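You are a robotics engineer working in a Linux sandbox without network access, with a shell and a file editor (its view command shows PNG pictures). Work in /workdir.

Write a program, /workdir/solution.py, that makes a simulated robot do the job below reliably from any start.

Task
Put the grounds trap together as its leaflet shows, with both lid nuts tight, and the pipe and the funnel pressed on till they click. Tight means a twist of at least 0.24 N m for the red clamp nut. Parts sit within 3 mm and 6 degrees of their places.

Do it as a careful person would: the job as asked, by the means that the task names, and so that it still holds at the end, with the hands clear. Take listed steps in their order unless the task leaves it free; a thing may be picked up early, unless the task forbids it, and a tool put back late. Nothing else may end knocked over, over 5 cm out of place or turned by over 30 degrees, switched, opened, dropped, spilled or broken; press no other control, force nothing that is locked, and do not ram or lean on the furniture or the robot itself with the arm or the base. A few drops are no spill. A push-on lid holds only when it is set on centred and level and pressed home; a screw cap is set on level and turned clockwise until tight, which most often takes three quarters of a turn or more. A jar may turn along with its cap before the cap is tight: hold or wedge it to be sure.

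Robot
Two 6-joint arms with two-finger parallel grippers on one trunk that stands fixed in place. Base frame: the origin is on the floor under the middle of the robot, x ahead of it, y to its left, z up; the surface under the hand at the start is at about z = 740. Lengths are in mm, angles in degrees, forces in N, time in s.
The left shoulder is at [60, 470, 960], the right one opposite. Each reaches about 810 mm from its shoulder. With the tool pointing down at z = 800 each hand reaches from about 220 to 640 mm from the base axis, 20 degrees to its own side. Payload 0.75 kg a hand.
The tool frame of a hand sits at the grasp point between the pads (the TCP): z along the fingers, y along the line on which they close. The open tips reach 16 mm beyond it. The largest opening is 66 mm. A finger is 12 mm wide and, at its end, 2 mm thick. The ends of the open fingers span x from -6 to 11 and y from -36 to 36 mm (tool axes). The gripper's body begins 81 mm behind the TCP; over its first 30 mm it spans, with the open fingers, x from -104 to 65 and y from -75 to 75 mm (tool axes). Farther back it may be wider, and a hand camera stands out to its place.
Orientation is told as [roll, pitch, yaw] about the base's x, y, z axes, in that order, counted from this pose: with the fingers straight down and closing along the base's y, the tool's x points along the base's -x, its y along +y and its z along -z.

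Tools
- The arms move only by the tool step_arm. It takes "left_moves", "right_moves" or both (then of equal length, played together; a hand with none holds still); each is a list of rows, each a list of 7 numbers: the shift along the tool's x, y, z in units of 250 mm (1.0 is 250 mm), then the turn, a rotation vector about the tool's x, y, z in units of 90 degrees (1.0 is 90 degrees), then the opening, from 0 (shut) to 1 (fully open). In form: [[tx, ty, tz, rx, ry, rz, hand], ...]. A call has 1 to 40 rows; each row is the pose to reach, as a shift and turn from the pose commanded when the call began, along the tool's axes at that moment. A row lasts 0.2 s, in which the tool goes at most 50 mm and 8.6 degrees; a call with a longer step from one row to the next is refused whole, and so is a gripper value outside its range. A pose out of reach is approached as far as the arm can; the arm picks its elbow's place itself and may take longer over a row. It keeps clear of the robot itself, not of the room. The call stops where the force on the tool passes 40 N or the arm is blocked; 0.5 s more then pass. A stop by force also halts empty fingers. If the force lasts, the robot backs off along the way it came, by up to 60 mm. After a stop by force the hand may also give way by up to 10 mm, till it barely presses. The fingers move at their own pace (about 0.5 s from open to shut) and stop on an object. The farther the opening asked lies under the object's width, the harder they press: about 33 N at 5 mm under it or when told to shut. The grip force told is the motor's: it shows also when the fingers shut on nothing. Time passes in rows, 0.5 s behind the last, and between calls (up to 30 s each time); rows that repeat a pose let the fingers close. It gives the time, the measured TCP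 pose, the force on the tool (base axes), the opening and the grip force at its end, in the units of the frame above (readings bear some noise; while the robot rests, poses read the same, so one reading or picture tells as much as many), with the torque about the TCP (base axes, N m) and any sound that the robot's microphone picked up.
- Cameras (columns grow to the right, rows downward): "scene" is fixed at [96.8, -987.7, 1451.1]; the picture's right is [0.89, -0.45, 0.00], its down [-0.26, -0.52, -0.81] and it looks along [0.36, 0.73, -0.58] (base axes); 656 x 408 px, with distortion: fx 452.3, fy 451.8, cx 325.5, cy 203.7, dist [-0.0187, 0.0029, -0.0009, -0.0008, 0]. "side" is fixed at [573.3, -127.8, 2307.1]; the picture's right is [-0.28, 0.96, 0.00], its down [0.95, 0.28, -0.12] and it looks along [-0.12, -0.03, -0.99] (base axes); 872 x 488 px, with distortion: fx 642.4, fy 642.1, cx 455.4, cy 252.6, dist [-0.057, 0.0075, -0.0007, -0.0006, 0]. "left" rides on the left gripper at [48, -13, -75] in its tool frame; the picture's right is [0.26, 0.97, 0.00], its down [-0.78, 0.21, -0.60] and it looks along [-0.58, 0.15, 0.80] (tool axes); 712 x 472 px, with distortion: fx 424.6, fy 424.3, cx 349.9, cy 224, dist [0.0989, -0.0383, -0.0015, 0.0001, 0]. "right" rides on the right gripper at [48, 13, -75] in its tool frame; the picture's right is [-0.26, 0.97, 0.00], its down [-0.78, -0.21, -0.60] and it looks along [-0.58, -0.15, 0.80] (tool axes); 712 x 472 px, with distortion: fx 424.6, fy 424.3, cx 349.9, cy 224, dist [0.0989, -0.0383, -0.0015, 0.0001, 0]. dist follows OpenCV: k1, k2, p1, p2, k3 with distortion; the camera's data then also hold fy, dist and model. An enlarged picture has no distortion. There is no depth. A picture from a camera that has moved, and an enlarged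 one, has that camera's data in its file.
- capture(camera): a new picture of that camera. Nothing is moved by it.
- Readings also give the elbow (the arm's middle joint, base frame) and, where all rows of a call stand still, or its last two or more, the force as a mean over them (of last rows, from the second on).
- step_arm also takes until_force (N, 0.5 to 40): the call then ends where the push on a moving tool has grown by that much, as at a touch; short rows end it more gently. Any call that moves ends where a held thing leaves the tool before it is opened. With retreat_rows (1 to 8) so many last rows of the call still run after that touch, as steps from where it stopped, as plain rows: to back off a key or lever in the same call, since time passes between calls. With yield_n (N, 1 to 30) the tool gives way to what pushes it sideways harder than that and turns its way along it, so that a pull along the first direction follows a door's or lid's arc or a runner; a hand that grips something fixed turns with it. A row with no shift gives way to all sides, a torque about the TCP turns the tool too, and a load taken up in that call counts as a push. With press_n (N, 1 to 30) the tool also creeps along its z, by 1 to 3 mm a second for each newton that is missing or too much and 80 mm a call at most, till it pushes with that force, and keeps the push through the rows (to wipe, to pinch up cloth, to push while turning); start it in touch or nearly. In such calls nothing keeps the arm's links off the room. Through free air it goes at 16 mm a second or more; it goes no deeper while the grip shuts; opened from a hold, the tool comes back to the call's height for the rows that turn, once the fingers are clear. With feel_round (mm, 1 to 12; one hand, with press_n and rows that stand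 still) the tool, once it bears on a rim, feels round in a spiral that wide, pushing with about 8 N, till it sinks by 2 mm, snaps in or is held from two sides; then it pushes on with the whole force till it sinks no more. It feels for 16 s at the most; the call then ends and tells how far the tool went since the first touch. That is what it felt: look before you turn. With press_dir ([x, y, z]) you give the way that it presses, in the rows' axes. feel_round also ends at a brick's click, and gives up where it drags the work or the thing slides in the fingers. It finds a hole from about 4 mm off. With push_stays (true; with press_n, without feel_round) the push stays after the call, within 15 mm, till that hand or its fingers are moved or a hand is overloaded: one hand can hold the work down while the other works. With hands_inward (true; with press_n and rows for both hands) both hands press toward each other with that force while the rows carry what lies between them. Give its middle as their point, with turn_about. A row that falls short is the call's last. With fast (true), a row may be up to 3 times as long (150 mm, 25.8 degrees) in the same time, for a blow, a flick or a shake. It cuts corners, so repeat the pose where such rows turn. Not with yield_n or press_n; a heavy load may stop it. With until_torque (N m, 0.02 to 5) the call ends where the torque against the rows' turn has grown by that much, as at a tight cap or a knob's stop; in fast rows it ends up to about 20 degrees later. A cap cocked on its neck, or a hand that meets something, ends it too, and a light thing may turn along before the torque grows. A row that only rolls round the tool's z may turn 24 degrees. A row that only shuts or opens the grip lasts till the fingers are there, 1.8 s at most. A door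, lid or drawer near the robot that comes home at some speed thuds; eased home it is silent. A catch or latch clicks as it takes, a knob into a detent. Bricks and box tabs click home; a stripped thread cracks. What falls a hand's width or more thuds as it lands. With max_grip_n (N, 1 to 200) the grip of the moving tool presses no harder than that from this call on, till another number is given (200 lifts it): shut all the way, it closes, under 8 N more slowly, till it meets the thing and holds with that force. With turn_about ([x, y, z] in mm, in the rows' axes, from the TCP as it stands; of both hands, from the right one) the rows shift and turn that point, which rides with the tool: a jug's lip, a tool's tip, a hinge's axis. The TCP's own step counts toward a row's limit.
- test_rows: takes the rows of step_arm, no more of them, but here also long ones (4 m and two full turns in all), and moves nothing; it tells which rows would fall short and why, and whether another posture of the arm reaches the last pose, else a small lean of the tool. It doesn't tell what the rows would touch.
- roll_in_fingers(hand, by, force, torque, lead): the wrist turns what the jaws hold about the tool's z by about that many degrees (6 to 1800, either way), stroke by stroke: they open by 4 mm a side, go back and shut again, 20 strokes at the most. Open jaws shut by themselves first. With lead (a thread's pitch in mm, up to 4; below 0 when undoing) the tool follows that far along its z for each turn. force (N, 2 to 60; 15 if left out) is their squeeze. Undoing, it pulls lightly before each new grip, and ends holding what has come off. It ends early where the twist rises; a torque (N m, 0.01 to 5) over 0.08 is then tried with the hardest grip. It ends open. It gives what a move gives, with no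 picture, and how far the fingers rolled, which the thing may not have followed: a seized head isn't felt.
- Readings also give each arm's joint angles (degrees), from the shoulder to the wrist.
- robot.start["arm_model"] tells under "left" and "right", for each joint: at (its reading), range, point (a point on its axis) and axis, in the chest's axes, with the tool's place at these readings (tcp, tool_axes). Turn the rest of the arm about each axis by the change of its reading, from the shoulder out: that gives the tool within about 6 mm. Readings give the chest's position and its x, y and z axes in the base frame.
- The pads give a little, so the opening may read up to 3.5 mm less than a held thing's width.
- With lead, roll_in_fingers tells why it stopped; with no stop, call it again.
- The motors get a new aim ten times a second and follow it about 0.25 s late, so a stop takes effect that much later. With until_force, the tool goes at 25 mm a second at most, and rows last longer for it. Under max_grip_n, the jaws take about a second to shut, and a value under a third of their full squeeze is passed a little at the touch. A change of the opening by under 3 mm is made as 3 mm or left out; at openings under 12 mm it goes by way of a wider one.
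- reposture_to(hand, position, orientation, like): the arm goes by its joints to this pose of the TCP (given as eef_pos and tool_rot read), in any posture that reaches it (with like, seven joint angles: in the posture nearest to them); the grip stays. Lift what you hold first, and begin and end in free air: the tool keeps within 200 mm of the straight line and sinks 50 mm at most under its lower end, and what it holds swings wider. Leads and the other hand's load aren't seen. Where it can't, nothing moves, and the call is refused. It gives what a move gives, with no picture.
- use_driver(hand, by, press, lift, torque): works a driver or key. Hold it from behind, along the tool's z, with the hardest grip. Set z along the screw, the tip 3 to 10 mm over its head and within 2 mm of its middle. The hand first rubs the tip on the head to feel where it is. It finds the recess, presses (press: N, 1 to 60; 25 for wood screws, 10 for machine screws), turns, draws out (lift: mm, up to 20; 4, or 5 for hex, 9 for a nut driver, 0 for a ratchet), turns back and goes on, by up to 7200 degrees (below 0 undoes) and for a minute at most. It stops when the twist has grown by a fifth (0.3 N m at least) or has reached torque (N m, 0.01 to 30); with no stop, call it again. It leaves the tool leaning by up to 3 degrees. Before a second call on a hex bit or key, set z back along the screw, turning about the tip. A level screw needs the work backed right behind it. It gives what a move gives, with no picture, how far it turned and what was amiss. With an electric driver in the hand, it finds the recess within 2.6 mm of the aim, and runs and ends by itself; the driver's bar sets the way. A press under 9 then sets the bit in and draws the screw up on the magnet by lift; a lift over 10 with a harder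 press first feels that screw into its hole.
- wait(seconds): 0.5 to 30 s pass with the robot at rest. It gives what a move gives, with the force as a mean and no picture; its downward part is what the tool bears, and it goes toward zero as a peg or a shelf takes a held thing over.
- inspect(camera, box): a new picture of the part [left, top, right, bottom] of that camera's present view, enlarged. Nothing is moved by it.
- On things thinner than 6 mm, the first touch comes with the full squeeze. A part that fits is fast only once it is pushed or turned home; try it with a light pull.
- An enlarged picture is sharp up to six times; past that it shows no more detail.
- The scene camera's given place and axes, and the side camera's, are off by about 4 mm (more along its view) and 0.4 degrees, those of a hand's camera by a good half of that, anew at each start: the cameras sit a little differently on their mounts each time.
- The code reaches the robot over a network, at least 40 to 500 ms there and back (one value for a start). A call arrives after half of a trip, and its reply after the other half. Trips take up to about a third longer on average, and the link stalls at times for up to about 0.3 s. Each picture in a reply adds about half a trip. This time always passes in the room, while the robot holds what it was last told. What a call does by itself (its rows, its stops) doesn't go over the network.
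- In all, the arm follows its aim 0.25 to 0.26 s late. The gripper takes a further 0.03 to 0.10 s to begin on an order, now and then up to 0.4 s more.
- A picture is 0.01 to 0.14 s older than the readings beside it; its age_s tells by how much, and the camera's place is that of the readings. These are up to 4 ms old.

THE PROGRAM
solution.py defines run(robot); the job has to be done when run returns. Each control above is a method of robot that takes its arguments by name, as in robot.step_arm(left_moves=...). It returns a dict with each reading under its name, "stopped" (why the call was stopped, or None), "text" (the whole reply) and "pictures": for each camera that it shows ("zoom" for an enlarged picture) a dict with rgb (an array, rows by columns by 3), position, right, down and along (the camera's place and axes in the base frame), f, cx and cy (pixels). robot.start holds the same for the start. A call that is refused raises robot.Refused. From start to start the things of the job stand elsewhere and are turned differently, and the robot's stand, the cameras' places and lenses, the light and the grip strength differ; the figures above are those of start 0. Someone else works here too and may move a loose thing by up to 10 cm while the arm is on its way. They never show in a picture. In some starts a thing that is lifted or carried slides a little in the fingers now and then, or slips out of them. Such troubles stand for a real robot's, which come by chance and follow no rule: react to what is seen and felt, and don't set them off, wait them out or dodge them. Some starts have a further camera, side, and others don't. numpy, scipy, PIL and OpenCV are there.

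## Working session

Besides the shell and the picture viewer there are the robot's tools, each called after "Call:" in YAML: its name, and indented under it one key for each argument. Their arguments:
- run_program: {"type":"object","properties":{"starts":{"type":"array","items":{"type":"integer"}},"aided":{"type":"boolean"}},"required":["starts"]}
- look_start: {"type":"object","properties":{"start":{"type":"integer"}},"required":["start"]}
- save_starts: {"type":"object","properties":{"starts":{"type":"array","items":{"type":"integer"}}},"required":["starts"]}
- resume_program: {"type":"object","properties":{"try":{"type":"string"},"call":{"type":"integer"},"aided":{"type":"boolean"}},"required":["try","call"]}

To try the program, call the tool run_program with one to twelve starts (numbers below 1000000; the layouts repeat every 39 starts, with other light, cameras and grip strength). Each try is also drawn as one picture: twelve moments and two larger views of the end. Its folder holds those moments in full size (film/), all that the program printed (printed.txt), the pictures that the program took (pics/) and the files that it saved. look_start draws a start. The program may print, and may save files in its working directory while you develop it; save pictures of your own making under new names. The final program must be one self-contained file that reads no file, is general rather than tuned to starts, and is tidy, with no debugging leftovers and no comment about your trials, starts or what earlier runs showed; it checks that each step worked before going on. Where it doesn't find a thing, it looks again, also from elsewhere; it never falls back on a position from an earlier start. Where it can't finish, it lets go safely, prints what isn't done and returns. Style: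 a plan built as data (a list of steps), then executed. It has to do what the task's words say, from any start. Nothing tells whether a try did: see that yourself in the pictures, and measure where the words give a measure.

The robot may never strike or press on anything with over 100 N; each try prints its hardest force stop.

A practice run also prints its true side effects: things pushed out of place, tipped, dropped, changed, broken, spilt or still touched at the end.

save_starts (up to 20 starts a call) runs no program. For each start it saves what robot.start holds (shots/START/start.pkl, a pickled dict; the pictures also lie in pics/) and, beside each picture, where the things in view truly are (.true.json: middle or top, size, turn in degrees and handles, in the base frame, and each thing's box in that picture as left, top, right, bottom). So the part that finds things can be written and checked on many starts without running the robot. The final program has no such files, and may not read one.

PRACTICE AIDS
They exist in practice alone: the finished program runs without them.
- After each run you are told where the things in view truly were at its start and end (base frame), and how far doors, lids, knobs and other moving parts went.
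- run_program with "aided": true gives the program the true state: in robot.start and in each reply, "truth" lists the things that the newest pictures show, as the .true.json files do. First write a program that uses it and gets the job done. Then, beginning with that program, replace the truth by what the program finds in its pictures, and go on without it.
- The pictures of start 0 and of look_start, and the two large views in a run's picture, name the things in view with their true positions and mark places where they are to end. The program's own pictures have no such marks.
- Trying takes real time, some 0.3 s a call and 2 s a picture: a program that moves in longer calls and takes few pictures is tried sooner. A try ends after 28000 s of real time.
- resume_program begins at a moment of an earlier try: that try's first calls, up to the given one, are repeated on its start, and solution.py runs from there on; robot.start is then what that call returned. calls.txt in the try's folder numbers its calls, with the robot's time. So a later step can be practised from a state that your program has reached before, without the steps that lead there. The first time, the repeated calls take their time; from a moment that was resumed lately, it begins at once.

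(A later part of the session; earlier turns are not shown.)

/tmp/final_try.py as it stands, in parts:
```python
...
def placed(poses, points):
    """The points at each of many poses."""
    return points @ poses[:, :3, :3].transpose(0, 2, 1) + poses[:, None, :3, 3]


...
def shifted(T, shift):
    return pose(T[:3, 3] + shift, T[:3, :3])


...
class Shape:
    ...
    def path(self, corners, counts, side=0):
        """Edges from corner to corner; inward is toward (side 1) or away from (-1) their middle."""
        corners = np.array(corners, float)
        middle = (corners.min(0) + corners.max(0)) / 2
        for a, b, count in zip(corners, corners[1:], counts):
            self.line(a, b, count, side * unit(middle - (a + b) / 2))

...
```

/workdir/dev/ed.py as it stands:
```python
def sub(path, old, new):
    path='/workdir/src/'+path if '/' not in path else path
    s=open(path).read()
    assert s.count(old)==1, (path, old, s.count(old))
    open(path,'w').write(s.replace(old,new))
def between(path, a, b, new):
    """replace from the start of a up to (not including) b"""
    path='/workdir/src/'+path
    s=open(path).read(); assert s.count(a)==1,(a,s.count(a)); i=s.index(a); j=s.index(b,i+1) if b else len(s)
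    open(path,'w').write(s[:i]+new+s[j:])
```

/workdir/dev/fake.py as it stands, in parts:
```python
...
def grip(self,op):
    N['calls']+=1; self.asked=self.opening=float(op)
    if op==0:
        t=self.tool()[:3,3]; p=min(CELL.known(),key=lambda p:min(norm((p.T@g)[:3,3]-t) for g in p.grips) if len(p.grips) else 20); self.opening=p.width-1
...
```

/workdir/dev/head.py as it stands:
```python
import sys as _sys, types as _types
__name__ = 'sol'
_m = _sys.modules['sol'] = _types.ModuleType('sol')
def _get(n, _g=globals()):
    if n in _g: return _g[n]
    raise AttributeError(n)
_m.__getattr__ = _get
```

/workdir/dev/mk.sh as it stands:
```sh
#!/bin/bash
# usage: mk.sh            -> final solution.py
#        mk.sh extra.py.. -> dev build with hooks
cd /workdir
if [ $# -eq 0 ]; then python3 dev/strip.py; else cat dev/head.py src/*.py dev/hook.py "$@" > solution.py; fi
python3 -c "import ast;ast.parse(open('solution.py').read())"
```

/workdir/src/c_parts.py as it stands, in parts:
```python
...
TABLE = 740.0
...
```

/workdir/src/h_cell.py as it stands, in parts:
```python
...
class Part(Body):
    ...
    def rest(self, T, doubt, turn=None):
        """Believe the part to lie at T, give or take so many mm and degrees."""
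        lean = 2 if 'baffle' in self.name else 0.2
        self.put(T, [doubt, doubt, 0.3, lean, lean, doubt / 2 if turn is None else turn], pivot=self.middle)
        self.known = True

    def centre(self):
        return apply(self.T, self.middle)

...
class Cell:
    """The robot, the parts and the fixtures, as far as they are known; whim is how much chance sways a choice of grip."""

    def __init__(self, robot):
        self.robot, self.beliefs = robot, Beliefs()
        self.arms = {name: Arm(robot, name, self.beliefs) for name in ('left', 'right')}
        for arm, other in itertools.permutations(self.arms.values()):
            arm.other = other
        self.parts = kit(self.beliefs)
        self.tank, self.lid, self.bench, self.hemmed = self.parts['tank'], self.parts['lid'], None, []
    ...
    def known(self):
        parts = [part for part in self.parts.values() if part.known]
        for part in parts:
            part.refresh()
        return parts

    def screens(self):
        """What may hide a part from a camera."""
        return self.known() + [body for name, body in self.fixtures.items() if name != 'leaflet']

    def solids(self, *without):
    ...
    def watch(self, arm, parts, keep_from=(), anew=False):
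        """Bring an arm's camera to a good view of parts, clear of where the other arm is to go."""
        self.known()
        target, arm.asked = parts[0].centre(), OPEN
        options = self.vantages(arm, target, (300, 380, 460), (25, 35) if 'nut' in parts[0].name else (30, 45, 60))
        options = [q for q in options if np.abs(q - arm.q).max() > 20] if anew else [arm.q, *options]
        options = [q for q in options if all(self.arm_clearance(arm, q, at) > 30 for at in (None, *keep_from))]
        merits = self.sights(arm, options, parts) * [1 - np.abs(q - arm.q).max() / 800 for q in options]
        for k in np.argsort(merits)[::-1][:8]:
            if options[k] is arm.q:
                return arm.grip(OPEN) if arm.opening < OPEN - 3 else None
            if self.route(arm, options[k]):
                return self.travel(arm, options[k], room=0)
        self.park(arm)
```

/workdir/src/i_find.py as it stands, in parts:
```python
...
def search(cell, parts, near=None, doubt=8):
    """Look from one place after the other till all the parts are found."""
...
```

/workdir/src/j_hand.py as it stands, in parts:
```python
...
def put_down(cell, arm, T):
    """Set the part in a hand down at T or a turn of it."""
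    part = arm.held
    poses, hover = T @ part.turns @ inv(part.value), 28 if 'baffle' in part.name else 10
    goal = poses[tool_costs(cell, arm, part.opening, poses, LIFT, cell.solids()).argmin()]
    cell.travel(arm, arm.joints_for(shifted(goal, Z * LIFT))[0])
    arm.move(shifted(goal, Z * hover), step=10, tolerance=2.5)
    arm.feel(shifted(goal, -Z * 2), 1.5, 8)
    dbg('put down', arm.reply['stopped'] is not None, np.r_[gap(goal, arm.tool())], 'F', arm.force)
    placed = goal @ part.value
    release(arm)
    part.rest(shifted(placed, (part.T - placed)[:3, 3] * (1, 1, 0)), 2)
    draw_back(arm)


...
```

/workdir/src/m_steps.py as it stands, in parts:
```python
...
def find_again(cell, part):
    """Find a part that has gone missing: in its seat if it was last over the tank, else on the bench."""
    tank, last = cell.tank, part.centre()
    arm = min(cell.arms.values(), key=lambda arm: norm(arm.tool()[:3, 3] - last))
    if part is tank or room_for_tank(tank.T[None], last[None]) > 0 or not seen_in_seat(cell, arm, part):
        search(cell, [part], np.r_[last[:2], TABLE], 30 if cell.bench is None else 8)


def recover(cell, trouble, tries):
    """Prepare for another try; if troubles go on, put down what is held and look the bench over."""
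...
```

```bash
cd /workdir; grep -n TROUBLE runs/038_start86/dbg.txt | cut -c1-200; ls runs/038_start86 | head -30; cat dev/lk.py; cat dev/hook.py
```

```text
110:[185] TROUBLE Trouble('the right arm was stopped: stopped in row 4 (right hand): the force on the tool passed its limit at 46 N (the readings are from after the stop); the commanded pose is now th
115:[193] TROUBLE Trouble('the right arm was stopped: stopped in row 24 (right hand): the force on the tool passed its limit at 58 N (the readings are from after the stop); the commanded pose is now t
131:[228] TROUBLE Missing('the white baffle is not where it was') 
167:[318] TROUBLE Missing('the tank is not where it was') 
181:[342] TROUBLE Missing('the tank is not where it was') 
195:[366] TROUBLE Missing('the tank is not where it was') 
203:[376] TROUBLE Trouble('the right arm was stopped: stopped in row 18 (right hand): the force on the tool passed its limit at 40 N (the readings are from after the stop); the commanded pose is now t
213:[410] TROUBLE Missing('the tank is not where it was') 
227:[434] TROUBLE Missing('the tank is not where it was') 
calls.txt
cp_000.pkl
cp_009.pkl
cp_041.pkl
cp_081.pkl
cp_194.pkl
cp_201.pkl
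cp_225.pkl
cp_238.pkl
cp_257.pkl
cp_267.pkl
cp_288.pkl
cp_295.pkl
cp_321.pkl
cp_345.pkl
cp_388.pkl
cp_413.pkl
dbg.txt
film
film.png
log.pkl
look
pics
printed.txt
solution.py
import sys,glob,cv2,numpy as np
# lk.py RUN n1 n2 ... : sheet of look overlays
run=sys.argv[1]; ims=[]
for n in sys.argv[2:]:
    im=cv2.imread(glob.glob(f'/workdir/runs/{run}*/look/{int(n):03d}.jpg')[0])
    for k in range(im.shape[1]//712):
        c=im[:,712*k:712*k+712].copy(); cv2.putText(c,n,(5,20),0,0.7,(0,255,255),2); ims.append(c)
cols=2 if len(ims)>1 else 1
if len(ims)>4: cols=3; ims=[cv2.resize(i,(534,354),interpolation=cv2.INTER_AREA) for i in ims]
while len(ims)%cols: ims.append(ims[0]*0)
cv2.imwrite('/workdir/v/a.png',np.vstack([np.hstack(ims[i:i+cols]) for i in range(0,len(ims),cols)]))


# ---------------- dev hooks (never part of the final program) ----------------
import pickle as _pk, time as _tm, os as _os, traceback as _tb
np.set_printoptions(precision=1, suppress=True, linewidth=220)


class Spy:
    def __init__(s, robot, calls=0):
        s._r, s.start, s.Refused, s.calls, s.log, s.truth, s.pics = robot, robot.start, robot.Refused, calls, [], {}, 0
        s.note(robot.start)

    def note(s, reply):
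        seen = {}
        for t in reply.get('truth') or []:
            seen[t['name']] = seen.get(t['name'], 0) + 1
            s.truth[t['name'], seen[t['name']]] = t

    def __getattr__(s, name):
        if name.startswith('_'):

        def call(**kw):
            reply = getattr(s._r, name)(**kw)
            s.calls += 1
            s.pics += name in ('capture', 'inspect')
            s.note(reply)
            s.log.append((s.calls, name, kw, {k: v for k, v in reply.items() if k != 'pictures'}))
            return reply
        return call

    def __getstate__(s):
        return {'calls': s.calls, 'truth': s.truth, 'pics': s.pics}

    def __setstate__(s, d):
        s.__dict__.update(d)


_learn, _fric = Friction.learn, []
def _learn_spy(self, loads, way, error):
    _fric.append((id(self), loads, way, error, self.offset(loads, way)))
    _learn(self, loads, way, error)
Friction.learn = _learn_spy

_observe, CELL = Beliefs.observe, [None]
def _overlay(view, bodies, screens):
    im = view.rgb[:, :, ::-1].copy()
    cs, _ = cv2.findContours(1 - view.free, cv2.RETR_LIST, cv2.CHAIN_APPROX_NONE)
    cv2.drawContours(im, cs, -1, (255, 0, 255), 1)
    for b in bodies:
        t = Trace(view, b, screens)
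        if len(t.points):
            t.search(1.2)
            for p, n, q in zip(t.pixels, t.normals, t.odds(0.25)[1].max(1)):
                d = np.array([-n[1], n[0]]) * 2
                cv2.line(im, tuple(np.rint((p - d) * 16).astype(int)), tuple(np.rint((p + d) * 16).astype(int)), (0, 200, 0) if q > 0.3 else (0, 0, 255), 1, cv2.LINE_AA, 4)
    return im


def _observe_spy(self, views, bodies, screens):
    cell = CELL[0]
    n = cell.robot.calls
    _os.makedirs('look', exist_ok=True)
    slim = []
    for v in views:
        c = object.__new__(View); c.__dict__.update({k: x for k, x in v.__dict__.items() if k not in ('tones', '_slopes')}); slim.append(c)
    _pk.dump((cell, slim, bodies, screens), open(f'look/{n:03d}.pkl', 'wb'))
    before = [b.locate()[0] for b in bodies]
    seen = {(v, b): Trace(v, b, screens).seen for v in views for b in bodies}
    t0 = _tm.process_time()
    m = _observe(self, views, bodies, screens)
    text = []
    for b, T in zip(bodies, before):
        g = gap(T, b.T)
        text.append('%s %s d%.1f/%.1f' % (b.name[:6], ','.join('%.2f(%d)' % (m.get((v, b), 0), seen[v, b]) for v in views), norm(g[0]), norm(g[1])))
    dbg('look %.1fs' % (_tm.process_time() - t0), ' | '.join(text))
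    cv2.imwrite(f'look/{n:03d}.jpg', np.hstack([cv2.resize(_overlay(v, bodies, screens), (712, 472)) for v in views]), [1, 92])
    return m
Beliefs.observe = _observe_spy


def dbg(*a):
    with open('dbg.txt', 'a') as f:
        print('[%d]' % CELL[0].robot.calls, *a, file=f)


def checkpoint(cell, tag):
    _pk.dump(cell, open(f'cp_{cell.robot.calls:03d}.pkl', 'wb'))
    dbg('== checkpoint', tag, 't=%.0f' % max(a.reply['time'] for a in cell.arms.values()), 'pics', cell.robot.pics)


def restore(robot, path):
    cell = _pk.load(open(path, 'rb'))
    old = cell.robot
    spy = Spy(robot, old.calls); spy.truth, spy.pics = old.truth, old.pics
    cell.robot = spy
    for a in cell.arms.values():
        a.robot = spy
    CELL[0] = cell
    for a in cell.arms.values():
        d = np.array(robot.start[a.name + '_eef_pos']) - a.reply[a.name + '_eef_pos'], robot.start[a.name + '_opening'] - a.opening
        dbg('restored', a.name, *d)
        assert norm(d[0]) < 8 and abs(d[1]) < 3, 'replay diverged'
        a.read(robot.start)
    return cell


def finish_log():
    _pk.dump((CELL[0].robot.log, _fric), open('log.pkl', 'wb'))


NAMES = {'grounds trap tank': 'tank', 'strainer basket': 'basket', 'trap lid': 'lid', 'white standpipe': 'standpipe', 'blue inlet funnel': 'funnel',
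         'white baffle': 'white baffle', 'orange baffle': 'orange baffle', 'red clamp nut': 'nut'}


def tru(cell, part):
    """Truth of a part in the tank's true frame (aided runs only)."""
    tr = cell.robot.truth
    tank = next((t for t in tr.values() if t['name'] == 'grounds trap tank'), None)
    out = []
    for t in tr.values():
        if tank and NAMES.get(t['name']) and part.name.endswith(NAMES[t['name']]):
            p = apply(inv(flat(*tank['centre'][:2], TABLE, tank['yaw'])), t['centre'])
            out.append('TRUE %s yaw %.1f tilt %.1f' % (p, wrap(t['yaw'] - tank['yaw']), t.get('tilt', -1)))
    return ' '.join(out)


def txt(arm):
    return [l[:200] for l in arm.reply['text'].split('\n') if not l.startswith(('left_', 'right_', 'chest', 'time', 'stops so', 'left joints', 'right joints'))]


_cell_init, _run = Cell.__init__, run
def _cell_spy(self, robot):
    CELL[0] = self
    _cell_init(self, robot)
Cell.__init__ = _cell_spy

_carry_out = carry_out
def carry_out(cell, *a):
    checkpoint(cell, 'step %s' % (a,))
    return _carry_out(cell, *a)


def guarded(f, *a):
    try:
        f(*a)
    except SystemExit:
        pass
    except BaseException:
        dbg(_tb.format_exc()); print(_tb.format_exc()[-600:])
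    finally:
        c = CELL[0]
        dbg('END', 't=%.0f' % max(a.reply['time'] for a in c.arms.values()), 'pics', c.robot.pics, 'cpu %.0f' % _tm.process_time())
        finish_log()


def run(robot):
    guarded(_run, Spy(robot))
```

```bash
cd /workdir; sed -n 150,182p runs/038_start86/dbg.txt | cut -c1-230
```

```text
[272] lined up change 1.9 miss [ 1.1 -0.2  3. ] [ 0.4  0.8 -0.1] doubt [0.29, 0.3, 0.37, 0.16, 0.14, 0.2]
[275] look 0.2s tank 0.59(881),0.59(1374) d0.1/0.0 | orange 0.78(84),0.79(495) d0.1/0.0
[275] lined up change 0.1 miss [ 1.   0.5 -1.1] [0.1 0.3 0.1] doubt [0.22, 0.23, 0.3, 0.12, 0.11, 0.15]
[279] aimed [ 0.9 -1.1  0.3  0.5  0.3  0.1]
[282] lowered orange baffle [ 0.9 -0.  -1.2 -0.3 -0.3 -0. ] F [-1.4  1.3  6.4] TRUE [50. -1. 67.] yaw 179.0 tilt 0.0
[288] look 0.5s tank 0.58(1007),0.57(1189) d0.2/0.0 | orange 0.70(204),0.88(270) d0.5/0.5
[288] confirm orange baffle [ 0.   0.1 -0.5] [0.  0.4 0.2] TRUE [50. -1. 67.] yaw -180.0 tilt 0.0
[288] == checkpoint step (<function set_in at 0x7fb890425080>, 'basket') t=763 pics 70
[290] look 0.3s basket 0.80(716) d0.7/0.1
[294] grasp basket left 0 0 miss [ 1.4 -0.2  0.1 -0.1 -0.1 -0. ] open 12.2 cost 4.7
[295] == checkpoint holding basket t=779 pics 71
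[302] look 0.7s tank 0.00(0),0.00(1634) d0.0/0.0 | basket 0.87(82),0.66(780) d1.6/0.4
[305] look 0.6s tank 0.00(0),0.00(1420) d0.1/0.0 | basket 0.86(75),0.42(792) d0.6/0.1
[308] look 0.5s tank 0.00(0),0.00(1605) d0.0/0.0 | basket 0.88(75),0.63(764) d0.3/0.1
[311] look 0.5s tank 0.00(0),0.00(1438) d0.0/0.0 | basket 0.90(75),0.42(797) d0.1/0.1
[314] look 0.4s tank 0.00(0),0.00(1626) d0.0/0.0 | basket 0.87(75),0.68(756) d0.1/0.0
[317] look 0.5s tank 0.00(0),0.00(1439) d0.0/0.0 | basket 0.89(75),0.45(803) d0.1/0.0
[318] TROUBLE Missing('the tank is not where it was') 
[321]   try tank [336.  72.] 91 match 0.61 seen 2944
[321]   try tank [324.  78.] 80 match 0.61 seen 2944
[321]   try tank [348.  66.] 99 match 0.61 seen 2944
[321]   try tank [372.  24.] -2 match 0.00 seen 3162
[321]   try tank [337.   72.5] 90 match 0.61 seen 2944
[321]   try tank [337.   72.5] -90 match 0.48 seen 3193
[321] == checkpoint holding basket t=844 pics 84
[326] look 0.8s tank 0.00(0),0.00(1625) d0.0/0.0 | basket 0.91(74),0.69(749) d0.2/0.2
[329] look 0.5s tank 0.00(0),0.00(1440) d0.0/0.0 | basket 0.88(74),0.00(809) d0.0/0.0
[332] look 0.9s tank 0.00(0),0.00(1616) d0.0/0.0 | basket 0.89(74),0.70(763) d0.3/0.1
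[335] look 0.6s tank 0.00(0),0.00(1455) d0.0/0.0 | basket 0.90(74),0.42(806) d0.2/0.1
[338] look 0.5s tank 0.00(0),0.00(1616) d0.0/0.0 | basket 0.90(74),0.70(764) d0.2/0.1
[341] look 0.6s tank 0.00(0),0.00(1459) d0.0/0.0 | basket 0.90(74),0.44(790) d0.1/0.0
[342] TROUBLE Missing('the tank is not where it was') 
[345]   try tank [336.  66.] 91 match 0.61 seen 2944
```

```bash
cd /workdir; python3 dev/lk.py 038_start86 288 302 305; cat /tmp/fakeall.txt
```

```text
(no output)
```

View /workdir/v/a.png

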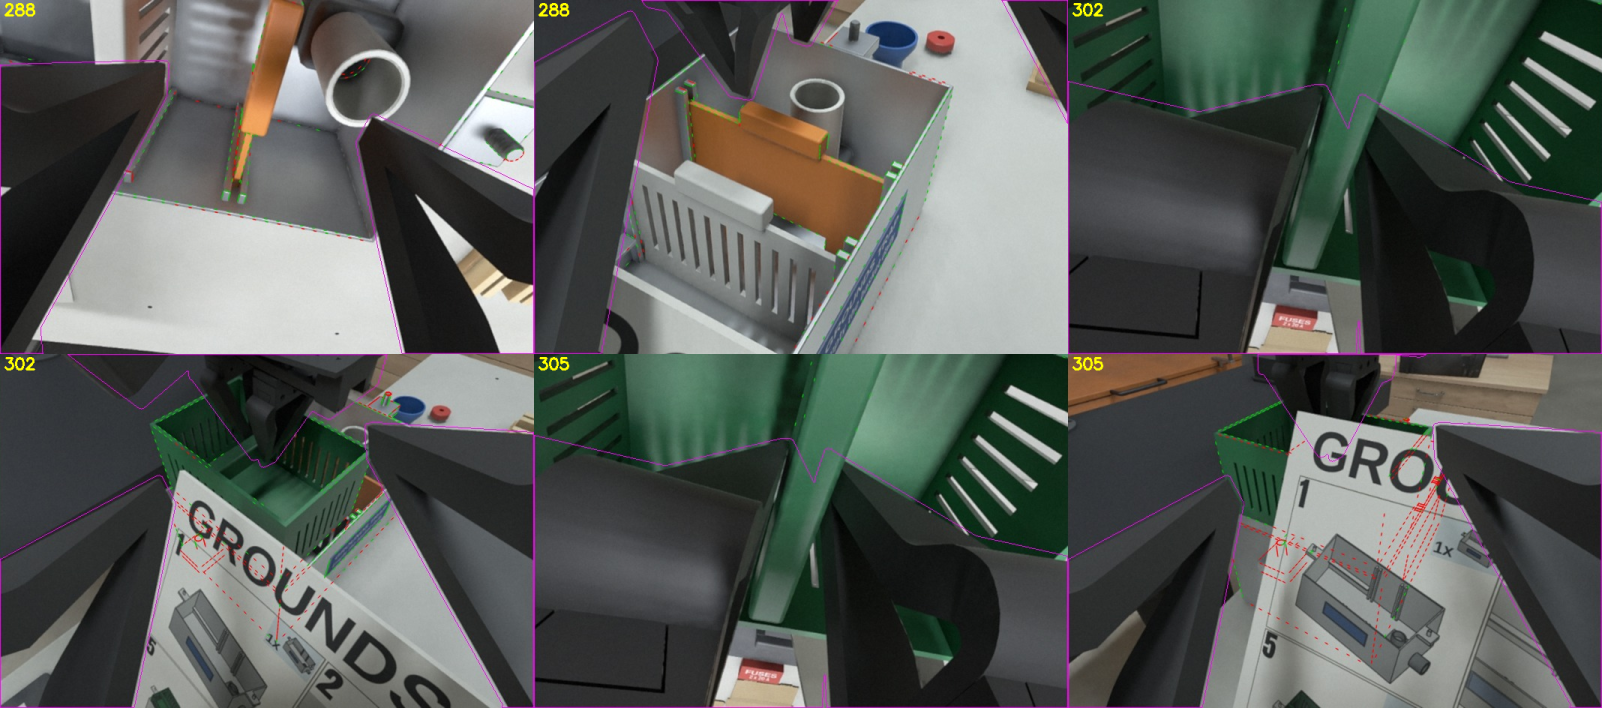

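```bash
cd /workdir; cat > /tmp/e1.py <<'EOF'
import sys; sys.path.insert(0,'dev')
from ed import *
sub('h_cell.py', """        return self.known() + [body for name, body in self.fixtures.items() if name != 'leaflet']
""", """        fixtures = [body for name, body in self.fixtures.items() if name != 'leaflet']
        return self.known() + fixtures + [self.leaflet] * self.leaflet.known
""")
sub('h_cell.py', """        for k in np.argsort(merits)[::-1][:8]:
""", """        for k in np.argsort(merits * (1 + self.whim / 6 * self.dice.random(len(merits))))[::-1][:8]:
""")
sub('h_cell.py', "whim is how much chance sways a choice of grip.", "whim is how much chance sways a choice.")
sub('j_hand.py', """    part.rest(shifted(placed, (part.T - placed)[:3, 3] * (1, 1, 0)), 2)
""", """    may_roll = abs(placed[2, 2]) < 0.5
    part.rest(shifted(placed, (part.T - placed)[:3, 3] * (1, 1, 0)), 7 if may_roll else 2)
""")
sub('m_steps.py', """    tank, last = cell.tank, part.centre()
""", """    tank, last, axis = cell.tank, part.centre(), part.T[:3, 2]
""")
sub('m_steps.py', """        search(cell, [part], np.r_[last[:2], TABLE], 30 if cell.bench is None else 8)
""", """        search(cell, [part], np.r_[last[:2], TABLE], 30 if cell.bench is None else 8)
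        if part.name == 'standpipe' and part.T[:3, 2] @ axis < -0.5:
            part.rest(part.T @ part.stands[1], 2)
""")
EOF
python3 /tmp/e1.py; grep -n "def try_poses" -A22 src/i_find.py | head -5; cat dev/fake.py; cat /tmp/fakeall.txt
```

```text
87:def try_poses(cell, view, part, poses, doubt):
88-    """Believe in that one of the poses which a view bears out best, if any does; gives its lead over the next."""
89-    beliefs, results = cell.beliefs, []
90-    start = beliefs.save()
91-    for T in poses:
# kinematic fake: planning only.  fake.py 0 1 2 ... (v = verbose)
import sys,traceback,os
exec(open('/workdir/dev/lib.py').read())
VERB='v' in sys.argv
LOG=[]
def dbg(*a):
    LOG.append(a)
    if VERB: print('   ',*a)
class R: pass
def world(s):
    r=R(); r.start=pickle.load(open(f'/workdir/shots/{s}/start.pkl','rb')); cell=Cell(r); th=things(s)
    for k,n in dict(tank='tank',white='white baffle',orange='orange baffle',basket='basket',lid='lid',pipe='standpipe',nut0='first nut',nut1='second nut',funnel='funnel').items():
        p,t=cell.parts[n],th[k]; x,y,z=t['centre']
        if k=='pipe' and t['tilt']>45: p.rest(flat(x,y,TABLE+19.5,t['yaw']+90)@pose(-35*X,rot(Y*90)),1,1)
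        else: p.rest(flat(x,y,TABLE,t['yaw'])@p.stands[0],1,1)
    o,w=cell.parts['orange baffle'],cell.parts['white baffle']; ac=o.centre()-w.centre()
    cell.set_bench(flat(*w.T[:2,3],TABLE,np.degrees(np.arctan2(-ac[0],ac[1]))))
    LT=pickle.load(open('/workdir/dev/leaflets.pkl','rb'))[s]; cell.leaflet.rest(LT,1,1); cell.prior=cell.fixtures['leaflet']; cell.fixtures['leaflet']=Ghost(cell.leaflet.shape,LT@pose(-30*Y))
    for a in cell.arms.values(): a.q=a.parked.astype(float).copy(); a.in_step=True; a.friction.terms*=0
    seed=int(os.environ.get('SEED',0))
    if seed:
        g=np.random.default_rng(seed*100+s)
        for a in cell.arms.values():
            a.errors.value=a.errors.value.copy(); a.errors.value[:6]=g.normal(0,[.9,.45,.6,2.2,1.8,2]); a.errors.value[6:12]=g.normal(0,[0,.25,.2,.1,.1,0])
        for p in cell.known():
            if 'baffle' not in p.name: p.rest(shifted(p.T,np.r_[g.normal(0,2.5,2),0]),1,1)
        if seed>=10:
            cell.known(); p=cell.parts[g.choice(['lid','basket','standpipe','first nut','second nut','funnel'])]
            for _ in range(200):
                a=g.uniform(0,6.3); T=shifted(turned(p.T,Z*g.uniform(-20,20)),g.uniform(40,100)*np.array([np.cos(a),np.sin(a),0]))
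                pts=apply(T,p.points)
                if cell.on_bench(pts,5).all() and cell.clearance(pts,cell.solids(p),table=False)>8 and min(norm((T[:3,3]-a.links.shoulder)[:2]) for a in cell.arms.values())<650:
                    p.rest(T,1,1); N['moved']=p.name; break
    return cell
N=dict(rows=0,calls=0,pics=0,take=0,slide=0,worst=99,where='')
def follow(self,path,free=True,forces=None,**o):
    N['calls']+=1+len(path)//40; N['rows']+=len(path)+3*free
    if free:
        c=min(CELL.arm_clearance(self,q) for q in path[::2])
        if c<N['worst']: N['worst']=c; N['where']=traceback.extract_stack()[-3].name
    self.q=np.array(path[-1]); return None
def grip(self,op):
    N['calls']+=1; self.asked=self.opening=float(op)
    if op==0:
        t=self.tool()[:3,3]; p=min(CELL.known(),key=lambda p:min(norm((p.T@g)[:3,3]-t) for g in p.grips) if len(p.grips) else 20); self.opening=p.width-1
def roll(self,angle,step=0,**o):
    self.q=self.q.copy(); self.q[5]=angle; self.opening=32; N['calls']+=1; N['rows']+=15
    for r in range(0,360,45):
        c=CELL.arm_clearance(self,self.q+np.eye(6)[5]*r)
        if c<N['worst']: N['worst']=c; N['where']='roll'
    return 'torque' if 'until_torque' in o and 'press_n' not in o else None
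def call(self,*a,**k): self.reply={'stopped':'torque','time':0}
Arm.roll,Arm.call=roll,call
R.roll_in_fingers=None
def feel(self,goal,step,force):
    self.follow(self.path_to(goal,step),free=False); return False
def look(self,cams,parts,around=None):
    N['pics']+=len(cams); self.known(); return {p:list(cams) for p in parts}
Arm.follow,Arm.grip,Arm.feel,Cell.look=follow,grip,feel,look
Arm.resync=Arm.ease=lambda s:None
Arm.push=Arm.feel_round=lambda s,*a:True
def lower(arm,at):
    arm.follow(arm.path_to(at(0),5),free=False); return 0
_take,_slide=take,slide
def take(cell,part,onward):
    N['take']+=1; return _take(cell,part,onward)
def slide(*a):
    N['slide']+=1; return _slide(*a)
WAY=[]
_clear=clear_way
def clear_way(cell,way):
    WAY[:]=list(way); return _clear(cell,way)
def plot(cell,tag):
    im=np.full((640,1500,3),255,np.uint8); f=lambda p:np.rint(np.c_[(800-p[:,1]),(760-p[:,0])]).astype(np.int32)
    for b in cell.fixtures.values(): cv2.polylines(im,[f(apply(b.T,corners_of(b.low,b.high)[[0,2,6,4]]))],True,(128,128,128),2)
    cv2.polylines(im,[f(apply(cell.bench,corners_of((*BENCH[0],0),(*BENCH[1],0))[[0,2,6,4]]))],True,(0,128,128),2)
    for p in cell.known():
        for u in f(apply(p.T,p.points)): cv2.circle(im,tuple(u),3,(0,0,200) if 'nut' in p.name else (200,0,0) if p.name=='funnel' else (0,0,0),-1)
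    for T in WAY[::3]+WAY[-1:]: cv2.polylines(im,[f(apply(T,corners_of((-140,-85,0),(140,85,0))[[0,2,6,4]]))],True,(0,180,0),2)
    cv2.putText(im,tag,(10,50),0,1.8,(0,0,255),3); return cv2.resize(im,None,fx=.3,fy=.3,interpolation=cv2.INTER_AREA)
if _name=='__main__':
  ims=[]
  for s in [int(a) for a in sys.argv[1:] if a.isdigit()]:
    CELL=cell=world(s); N.update(rows=0,calls=0,pics=0,take=0,slide=0,worst=99); t0=time.process_time(); LOG.clear(); res='ok'; ims.append(plot(cell,str(s)))
    try:
        for row in PLAN[4:]:
            if VERB: print(row[0],'%.0fs'%(time.process_time()-t0))
            globals()[row[1].__name__](cell,*[cell.parts[row[2]]] if row[2] else [])
            if row[1].__name__=='bring_tank': ims.append(plot(cell,str(s))); tk=N['take']
    except Trouble as e:
        res='FAIL %s: %s'%(row[0],e)
        if VERB: traceback.print_exc()
        if len(ims)%2: ims.append(plot(cell,str(s))); tk=-1
    print(s,res,'rows %d'%N['rows'],'calls %d pics %d takes %d (clear %d) slides %d arms %.0f %s cpu %.0f'%(N['calls'],N['pics'],N['take'],tk,N['slide'],N['worst'],N['where'],time.process_time()-t0),cell.tank.T[:2,3].round(),round(yaw_of(cell.tank.T)),N.get('moved',''),'maxcost %.0f'%max([float(l[-1].split()[1]) for l in LOG if l[0]=='grasp']+[0]),flush=True)
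  cv2.imwrite(f'/workdir/v/plan{s}.png',ims[-1])
```

```bash
cd /workdir; dev/mk.sh /dev/null
```

```text
(no output)
```

Call:
run_program:
  starts: [125,95,78,89]
  aided: true

```text
start 125: the program ran to its end; ended at 1392 s after 490 calls; force stops 0; side effects: none; picture: runs/040_start125/film.png
truly, at the start (base frame, mm): grounds trap tank middle [607.0, 292.0, 813.0], turned 174.0 degrees; white baffle middle [520.0, 447.0, 811.0], turned -90.0 degrees; orange baffle middle [520.0, 503.0, 811.0], turned -90.0 degrees; strainer basket middle [512.0, 615.0, 780.0], turned -101.0 degrees; trap lid middle [437.0, -149.0, 758.0], turned 87.0 degrees; white standpipe middle [238.0, 162.0, 759.0], turned -19.0 degrees; red clamp nut middle [289.0, -35.0, 748.0], turned 89.0 degrees; red clamp nut middle [352.0, 230.0, 748.0], turned -152.0 degrees; blue inlet funnel middle [317.0, 378.0, 765.0], turned 80.0 degrees; trap leaflet middle [670.0, -95.0, 873.0], turned -88.0 degrees
truly, at the end (base frame, mm): grounds trap tank middle [401.0, 272.0, 813.0], turned -134.0 degrees; white baffle middle [411.0, 282.0, 806.0], turned -135.0 degrees; orange baffle middle [365.0, 236.0, 807.0], turned -134.0 degrees; strainer basket middle [457.0, 328.0, 820.0], turned -135.0 degrees; trap lid middle [402.0, 272.0, 888.0], turned -134.0 degrees; white standpipe middle [332.0, 201.0, 819.0], turned -74.0 degrees; red clamp nut middle [292.0, 160.0, 883.0], turned 139.0 degrees; red clamp nut middle [510.0, 383.0, 883.0], turned -87.0 degrees; blue inlet funnel middle [461.0, 333.0, 900.0], turned 143.0 degrees
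truly, parts that move: brown mailer left inner wall turns from 90 (shut) to 0 (open) degrees: 0 at the start, 0 to 0 on the way, 0 at the end; brown mailer left wall top turns from 90 (shut) to 0 (open) degrees: 0 at the start, 0 to 0 on the way, 0 at the end; brown mailer left outer wall turns from 90 (shut) to 0 (open) degrees: -0 at the start, -0 to -0 on the way, -0 at the end; brown mailer left back ear turns from 90 (shut) to 0 (open) degrees: 0 at the start, 0 to 0 on the way, 0 at the end; brown mailer left front ear turns from 90 (shut) to 0 (open) degrees: -0 at the start, -0 to -0 on the way, -0 at the end
the white baffle is not where it was
the white baffle is not where it was
the right arm was stopped: it did not follow
The grounds trap is put together.

start 95: the program ran to its end; ended at 1076 s after 455 calls; force stops 0; side effects: none; picture: runs/040_start95/film.png
truly, at the start (base frame, mm): grounds trap tank middle [443.0, -53.0, 813.0], turned -88.0 degrees; white baffle middle [470.0, 147.0, 811.0], turned -90.0 degrees; orange baffle middle [470.0, 203.0, 811.0], turned -90.0 degrees; strainer basket middle [525.0, 292.0, 780.0], turned -93.0 degrees; trap lid middle [422.0, -478.0, 758.0], turned 74.0 degrees; white standpipe middle [338.0, 216.0, 759.0], turned -167.0 degrees; red clamp nut middle [241.0, -100.0, 748.0], turned 100.0 degrees; red clamp nut middle [315.0, -99.0, 748.0], turned 165.0 degrees; blue inlet funnel middle [246.0, 154.0, 765.0], turned -18.0 degrees; trap leaflet middle [732.0, -359.0, 873.0], turned -92.0 degrees
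truly, at the end (base frame, mm): grounds trap tank middle [330.0, -20.0, 813.0], turned -108.0 degrees; white baffle middle [335.0, -7.0, 806.0], turned -108.0 degrees; orange baffle middle [314.0, -68.0, 807.0], turned -108.0 degrees; strainer basket middle [354.0, 55.0, 820.0], turned -108.0 degrees; trap lid middle [329.0, -22.0, 888.0], turned -109.0 degrees; white standpipe middle [299.0, -114.0, 819.0], turned 111.0 degrees; red clamp nut middle [281.0, -169.0, 883.0], turned 71.0 degrees; red clamp nut middle [379.0, 128.0, 883.0], turned 167.0 degrees; blue inlet funnel middle [356.0, 59.0, 900.0], turned 99.0 degrees
truly, parts that move: brown mailer left inner wall turns from 90 (shut) to 0 (open) degrees: 0 at the start, 0 to 0 on the way, 0 at the end; brown mailer left wall top turns from 90 (shut) to 0 (open) degrees: 0 at the start, 0 to 0 on the way, 0 at the end; brown mailer left outer wall turns from 90 (shut) to 0 (open) degrees: -0 at the start, -0 to -0 on the way, -0 at the end; brown mailer left back ear turns from 90 (shut) to 0 (open) degrees: 0 at the start, 0 to 0 on the way, 0 at the end
the standpipe did not click
The grounds trap is put together.

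start 78: the program ran to its end; ended at 687 s after 274 calls; force stops 0; side effects: none; picture: runs/040_start78/film.png
truly, at the start (base frame, mm): grounds trap tank middle [491.0, -190.0, 813.0], turned -86.0 degrees; white baffle middle [520.0, 97.0, 811.0], turned -90.0 degrees; orange baffle middle [520.0, 153.0, 811.0], turned -90.0 degrees; strainer basket middle [596.0, 265.0, 780.0], turned -49.0 degrees; trap lid middle [443.0, -515.0, 758.0], turned -163.0 degrees; white standpipe middle [379.0, 152.0, 759.0], turned 41.0 degrees; red clamp nut middle [329.0, -180.0, 748.0], turned -131.0 degrees; red clamp nut middle [255.0, 53.0, 748.0], turned 153.0 degrees; blue inlet funnel middle [313.0, -72.0, 765.0], turned -119.0 degrees
truly, at the end (base frame, mm): grounds trap tank middle [317.0, 62.0, 813.0], turned -94.0 degrees; white baffle middle [520.0, 97.0, 811.0], turned -90.0 degrees; orange baffle middle [520.0, 153.0, 811.0], turned -90.0 degrees; strainer basket middle [596.0, 265.0, 780.0], turned -49.0 degrees; trap lid middle [443.0, -515.0, 758.0], turned -163.0 degrees; white standpipe middle [309.0, -45.0, 825.0], turned 147.0 degrees; red clamp nut middle [348.0, -417.0, 748.0], turned 3.0 degrees; red clamp nut middle [306.0, 333.0, 748.0], turned 94.0 degrees; blue inlet funnel middle [371.0, 301.0, 765.0], turned -60.0 degrees
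the standpipe did not click
the standpipe is not where it was
the standpipe is not where it was
the standpipe is not where it was
the standpipe is not where it was
the standpipe is not where it was
Not done: press the standpipe on; slide the white baffle in; slide the orange baffle in; set the basket in; put the lid on; tighten the first nut; tighten the second nut; press the funnel on; take the hands away

start 89: the program ran to its end; ended at 1168 s after 450 calls; force stops 0; side effects: none; picture: runs/040_start89/film.png
truly, at the start (base frame, mm): grounds trap tank middle [520.0, 240.0, 813.0], turned -81.0 degrees; white baffle middle [520.0, 447.0, 811.0], turned -90.0 degrees; orange baffle middle [520.0, 503.0, 811.0], turned -90.0 degrees; strainer basket middle [472.0, 614.0, 780.0], turned -108.0 degrees; trap lid middle [459.0, -148.0, 758.0], turned 0.0 degrees; white standpipe middle [318.0, 578.0, 759.0], turned -148.0 degrees; red clamp nut middle [366.0, 143.0, 748.0], turned -130.0 degrees; red clamp nut middle [308.0, 237.0, 748.0], turned -116.0 degrees; blue inlet funnel middle [325.0, 369.0, 765.0], turned -61.0 degrees
truly, at the end (base frame, mm): grounds trap tank middle [394.0, 112.0, 813.0], turned 41.0 degrees; white baffle middle [382.0, 103.0, 806.0], turned -139.0 degrees; orange baffle middle [432.0, 146.0, 807.0], turned -139.0 degrees; strainer basket middle [334.0, 63.0, 820.0], turned 41.0 degrees; trap lid middle [395.0, 112.0, 888.0], turned 41.0 degrees; white standpipe middle [468.0, 177.0, 819.0], turned -149.0 degrees; red clamp nut middle [512.0, 214.0, 883.0], turned 84.0 degrees; red clamp nut middle [276.0, 10.0, 883.0], turned -166.0 degrees; blue inlet funnel middle [331.0, 57.0, 900.0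], turned 161.0 degrees
truly, parts that move: brown mailer left inner wall turns from 90 (shut) to 0 (open) degrees: 0 at the start, 0 to 0 on the way, 0 at the end; brown mailer left wall top turns from 90 (shut) to 0 (open) degrees: 0 at the start, 0 to 0 on the way, 0 at the end; brown mailer left back ear turns from 90 (shut) to 0 (open) degrees: 0 at the start, 0 to 0 on the way, 0 at the end; brown mailer left outer wall turns from 90 (shut) to 0 (open) degrees: -0 at the start, -0 to -0 on the way, -0 at the end; brown mailer left lid wing turns from 90 (shut) to 0 (open) degrees: 0 at the start, 0 to 0 on the way, 0 at the end; brown mailer left front ear turns from 90 (shut) to 0 (open) degrees: -0 at the start, -0 to -0 on the way, -0 at the end
the lid is not where it was
The grounds trap is put together.
```

```bash
cd /workdir; cat /tmp/fakeall.txt | cut -c1-170; grep -n -A40 'press_on' runs/040_start78/dbg.txt | cut -c1-200 | head -64
```

```text
0 ok rows 1921 calls 200 pics 68 takes 12 (clear 4) slides 4 arms 16 watch cpu 47 [323.  48.] -92  maxcost 16
1 ok rows 1832 calls 184 pics 65 takes 11 (clear 3) slides 3 arms 21 watch cpu 42 [280.  12.] -90  maxcost 16
2 ok rows 1687 calls 167 pics 61 takes 11 (clear 3) slides 1 arms 25 roll cpu 40 [319.  68.] 70  maxcost 17
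3 ok rows 2161 calls 203 pics 68 takes 12 (clear 4) slides 4 arms 23 watch cpu 63 [327.  96.] -94  maxcost 14
4 ok rows 1727 calls 167 pics 61 takes 11 (clear 3) slides 1 arms 18 take cpu 45 [339.  53.] -111  maxcost 18
5 ok rows 1918 calls 201 pics 68 takes 12 (clear 4) slides 4 arms 18 take cpu 46 [317. -30.] -91  maxcost 25
6 ok rows 1771 calls 175 pics 63 takes 11 (clear 3) slides 2 arms 27 park cpu 40 [346.  55.] -85  maxcost 15
7 ok rows 2021 calls 193 pics 66 takes 12 (clear 4) slides 3 arms 24 park cpu 49 [328.  47.] -85  maxcost 16
8 ok rows 2325 calls 252 pics 72 takes 18 (clear 10) slides 3 arms 33 move cpu 75 [392. 264.] -136  maxcost 15
9 ok rows 1790 calls 168 pics 61 takes 11 (clear 3) slides 1 arms 21 roll cpu 41 [336.  96.] 57  maxcost 16
10 ok rows 1927 calls 186 pics 64 takes 12 (clear 4) slides 2 arms 23 roll cpu 47 [331.  98.] -117  maxcost 26
11 ok rows 1770 calls 178 pics 66 takes 10 (clear 2) slides 4 arms 26 roll cpu 50 [399. 110.] 39  maxcost 16
12 ok rows 1732 calls 166 pics 61 takes 11 (clear 3) slides 1 arms 33 watch cpu 29 [351.  66.] -105  maxcost 17
13 ok rows 1974 calls 196 pics 67 takes 11 (clear 3) slides 4 arms 23 watch cpu 25 [278. -31.] -91  maxcost 17
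14 ok rows 1872 calls 182 pics 65 takes 11 (clear 3) slides 3 arms 22 take cpu 37 [347.  99.] -125  maxcost 28
15 ok rows 1599 calls 160 pics 60 takes 10 (clear 2) slides 1 arms 24 roll cpu 25 [391.  88.] 70  maxcost 17
16 ok rows 1924 calls 186 pics 65 takes 11 (clear 3) slides 3 arms 37 move cpu 29 [350. 124.] 47  maxcost 14
17 ok rows 1922 calls 195 pics 66 takes 12 (clear 4) slides 3 arms 16 park cpu 35 [284.   9.] -92  maxcost 18
18 ok rows 1831 calls 192 pics 67 takes 11 (clear 3) slides 4 arms 32 take cpu 43 [339.  39.] -90  maxcost 28
19 ok rows 1881 calls 178 pics 63 takes 11 (clear 3) slides 2 arms 35 take cpu 45 [329.  21.] -87  maxcost 17
20 ok rows 1755 calls 173 pics 63 takes 11 (clear 3) slides 2 arms 26 park cpu 49 [328.  74.] -92  maxcost 18
21 ok rows 1805 calls 176 pics 63 takes 11 (clear 3) slides 2 arms 34 watch cpu 56 [308. 143.] -101  maxcost 31
22 ok rows 2104 calls 214 pics 68 takes 14 (clear 6) slides 3 arms 31 park cpu 53 [293.  50.] -88  maxcost 13
23 ok rows 1754 calls 174 pics 62 takes 12 (clear 4) slides 1 arms 23 watch cpu 42 [347. 136.] -108  maxcost 18
24 ok rows 2011 calls 194 pics 65 takes 13 (clear 5) slides 2 arms 25 watch cpu 38 [334. -12.] -96  maxcost 21
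25 ok rows 1567 calls 155 pics 60 takes 10 (clear 2) slides 1 arms 31 watch cpu 39 [356. 130.] -114  maxcost 16
26 ok rows 1768 calls 175 pics 63 takes 11 (clear 3) slides 2 arms 25 watch cpu 28 [318.  -3.] -91  maxcost 17
27 ok rows 1814 calls 177 pics 63 takes 11 (clear 3) slides 2 arms 22 approach cpu 53 [367.   9.] -127  maxcost 16
28 ok rows 1571 calls 157 pics 60 takes 10 (clear 2) slides 1 arms 22 watch cpu 41 [366.  44.] -106  maxcost 16
29 ok rows 2111 calls 205 pics 67 takes 13 (clear 5) slides 3 arms 29 park cpu 64 [295.  91.] -84  maxcost 18
30 ok rows 1737 calls 174 pics 63 takes 11 (clear 3) slides 2 arms 42 put_down cpu 35 [325.  28.] -91  maxcost 18
31 ok rows 1998 calls 194 pics 67 takes 11 (clear 3) slides 4 arms 16 take cpu 54 [291.  35.] -96  maxcost 16
32 ok rows 1451 calls 145 pics 59 takes 9 (clear 1) slides 1 arms 32 watch cpu 47 [367. 124.] -120  maxcost 17
33 ok rows 1985 calls 189 pics 64 takes 12 (clear 4) slides 2 arms 19 take cpu 40 [305. -14.] -89  maxcost 15
34 ok rows 1779 calls 167 pics 61 takes 11 (clear 3) slides 1 arms 21 take cpu 38 [338.  91.] -105  maxcost 18
35 ok rows 1655 calls 163 pics 62 takes 10 (clear 2) slides 2 arms 21 watch cpu 55 [358.  83.] -144  maxcost 19
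36 ok rows 1952 calls 203 pics 66 takes 14 (clear 6) slides 2 arms 18 take cpu 38 [318.  46.] -90  maxcost 15
37 ok rows 1605 calls 157 pics 60 takes 10 (clear 2) slides 1 arms 16 take cpu 33 [320.  -0.] -106  maxcost 18
38 ok rows 1781 calls 184 pics 64 takes 12 (clear 4) slides 2 arms 24 roll cpu 51 [342.  -6.] 52  maxcost 22
134:[161] == checkpoint step (<function press_on at 0x7f1bf64c14e0>, 'standpipe') t=429 pics 32
135-[164] look 0.2s standp 0.55(390) d2.1/0.1
136-[167] grasp standpipe left 0 37 miss [-0.7  0.2 -2.3  0.  -0.   0.2] open 37.4 cost 5.7
137-[168] == checkpoint holding standpipe t=450 pics 33
138-[176] look 0.9s tank 0.67(363),0.63(1136) d0.5/0.1 | standp 0.66(234),0.68(121) d1.9/0.3
139-[176] lined up change 1.8 miss [ 1.9 -0.5  2.6] [-0.2  0.2  0. ] doubt [0.23, 0.2, 0.28, 0.18, 0.21, 0.64]
140-[179] look 0.2s tank 0.67(359),0.64(1054) d0.1/0.0 | standp 0.66(230),0.73(134) d0.1/0.0
141-[179] lined up change 0.1 miss [ 1.6  1.7 -1.5] [ 0.2  0.1 -0.1] doubt [0.18, 0.15, 0.21, 0.13, 0.15, 0.64]
142-[181] aimed [ 0.4 -0.7  0.1  0.3  0.1 -0.1]
143-[182] lowered standpipe [-0.4  0.  -0.7  0.3  0.1  0.3] F [ 0.3 -0.6  1.9] TRUE [98.3 -1.1 79. ] yaw -113.0 tilt 180.0
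144-[190] pushed in grip False TRUE [99.3 -1.1 79. ] yaw -112.0 tilt 180.0
145-[200] tips [ 2.8  3.8  7.5  0.5 -0.1  0.1] [-1.5  4.   0.2] 19.8
146-[202] pushed False [ 1.6  8.1 -1.   1.6  0.7  0.1] [ 1.3 -2.6  1.1] 19.2
147-[205] pressed False TRUE [107.3  -0.5  85. ] yaw -119.0 tilt 164.0
148-[205] TROUBLE Trouble('the standpipe did not click') 
149-[205] stopover standpipe [308.3 -33.8 819.5] (array([ 295., -150.,  775.]), array([0., 0., 1.]))
150-[208] look 0.1s standp 0.00(278) d0.0/0.0
151-[208] TROUBLE Missing('the standpipe is not where it was') 
152-[211] look 0.5s tank 0.00(0),0.61(1791) d2.7/0.3 | standp 0.00(0),0.00(278) d2.7/0.3
153-[215] look 0.6s tank 0.67(1233),0.63(1737) d0.1/0.0 | standp 0.00(296),0.00(280) d0.1/0.0
154-[218] look 0.8s tank 0.65(1465),0.71(1246) d0.3/0.0 | standp 0.00(295),0.45(279) d12.2/2.8
155-[218] stopover standpipe [304.4 -49.2 818.8] (array([ 295., -150.,  775.]), array([0., 0., 1.]))
156-[222] look 0.2s standp 0.00(300) d0.0/0.0
157-[222] TROUBLE Missing('the standpipe is not where it was') 
158-[225] look 0.3s tank 0.00(0),0.70(472) d0.4/0.2 | standp 0.00(0),0.00(276) d0.3/0.2
159-[228] look 0.6s tank 0.62(447),0.62(472) d0.8/0.2 | standp 0.00(293),0.00(279) d0.4/0.2
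160-[231] look 0.7s tank 0.60(436),0.70(1126) d0.2/0.0 | standp 0.40(293),0.00(283) d10.8/6.3
161-[237]   try lid [666. 216.] -49 match 0.00 seen 916
162-[237]   try lid [534. 282.] -166 match 0.00 seen 1698
163-[237]   try lid [672. 282.] 40 match 0.00 seen 864
164-[237]   try lid [540. 270.] -173 match 0.00 seen 1455
165-[237]   try basket [591.2 269.3] 136 match 0.81 seen 1499
166-[237]   try basket [597.2 233.3] 45 match 0.00 seen 1225
167-[237]   try basket [585.2 329.3] 38 match 0.00 seen 1490
168-[237]   try basket [579.2 263.3] 113 match 0.00 seen 1355
169-[238]   try basket [592.1 268.1] 132 match 0.84 seen 1481
170-[238]   try funnel [369.  300.2] 0 match 0.74 seen 300
171-[239]   try funnel [367.  302.2] -0 match 0.88 seen 293
172-[239]   try first nut [615.3 160.9] 0 match 0.51 seen 40
173-[239]   try second nut [616.7 160.1] 0 match 0.54 seen 40
174-[241]   try lid [372. 282.] -177 match 0.00 seen 1253
```

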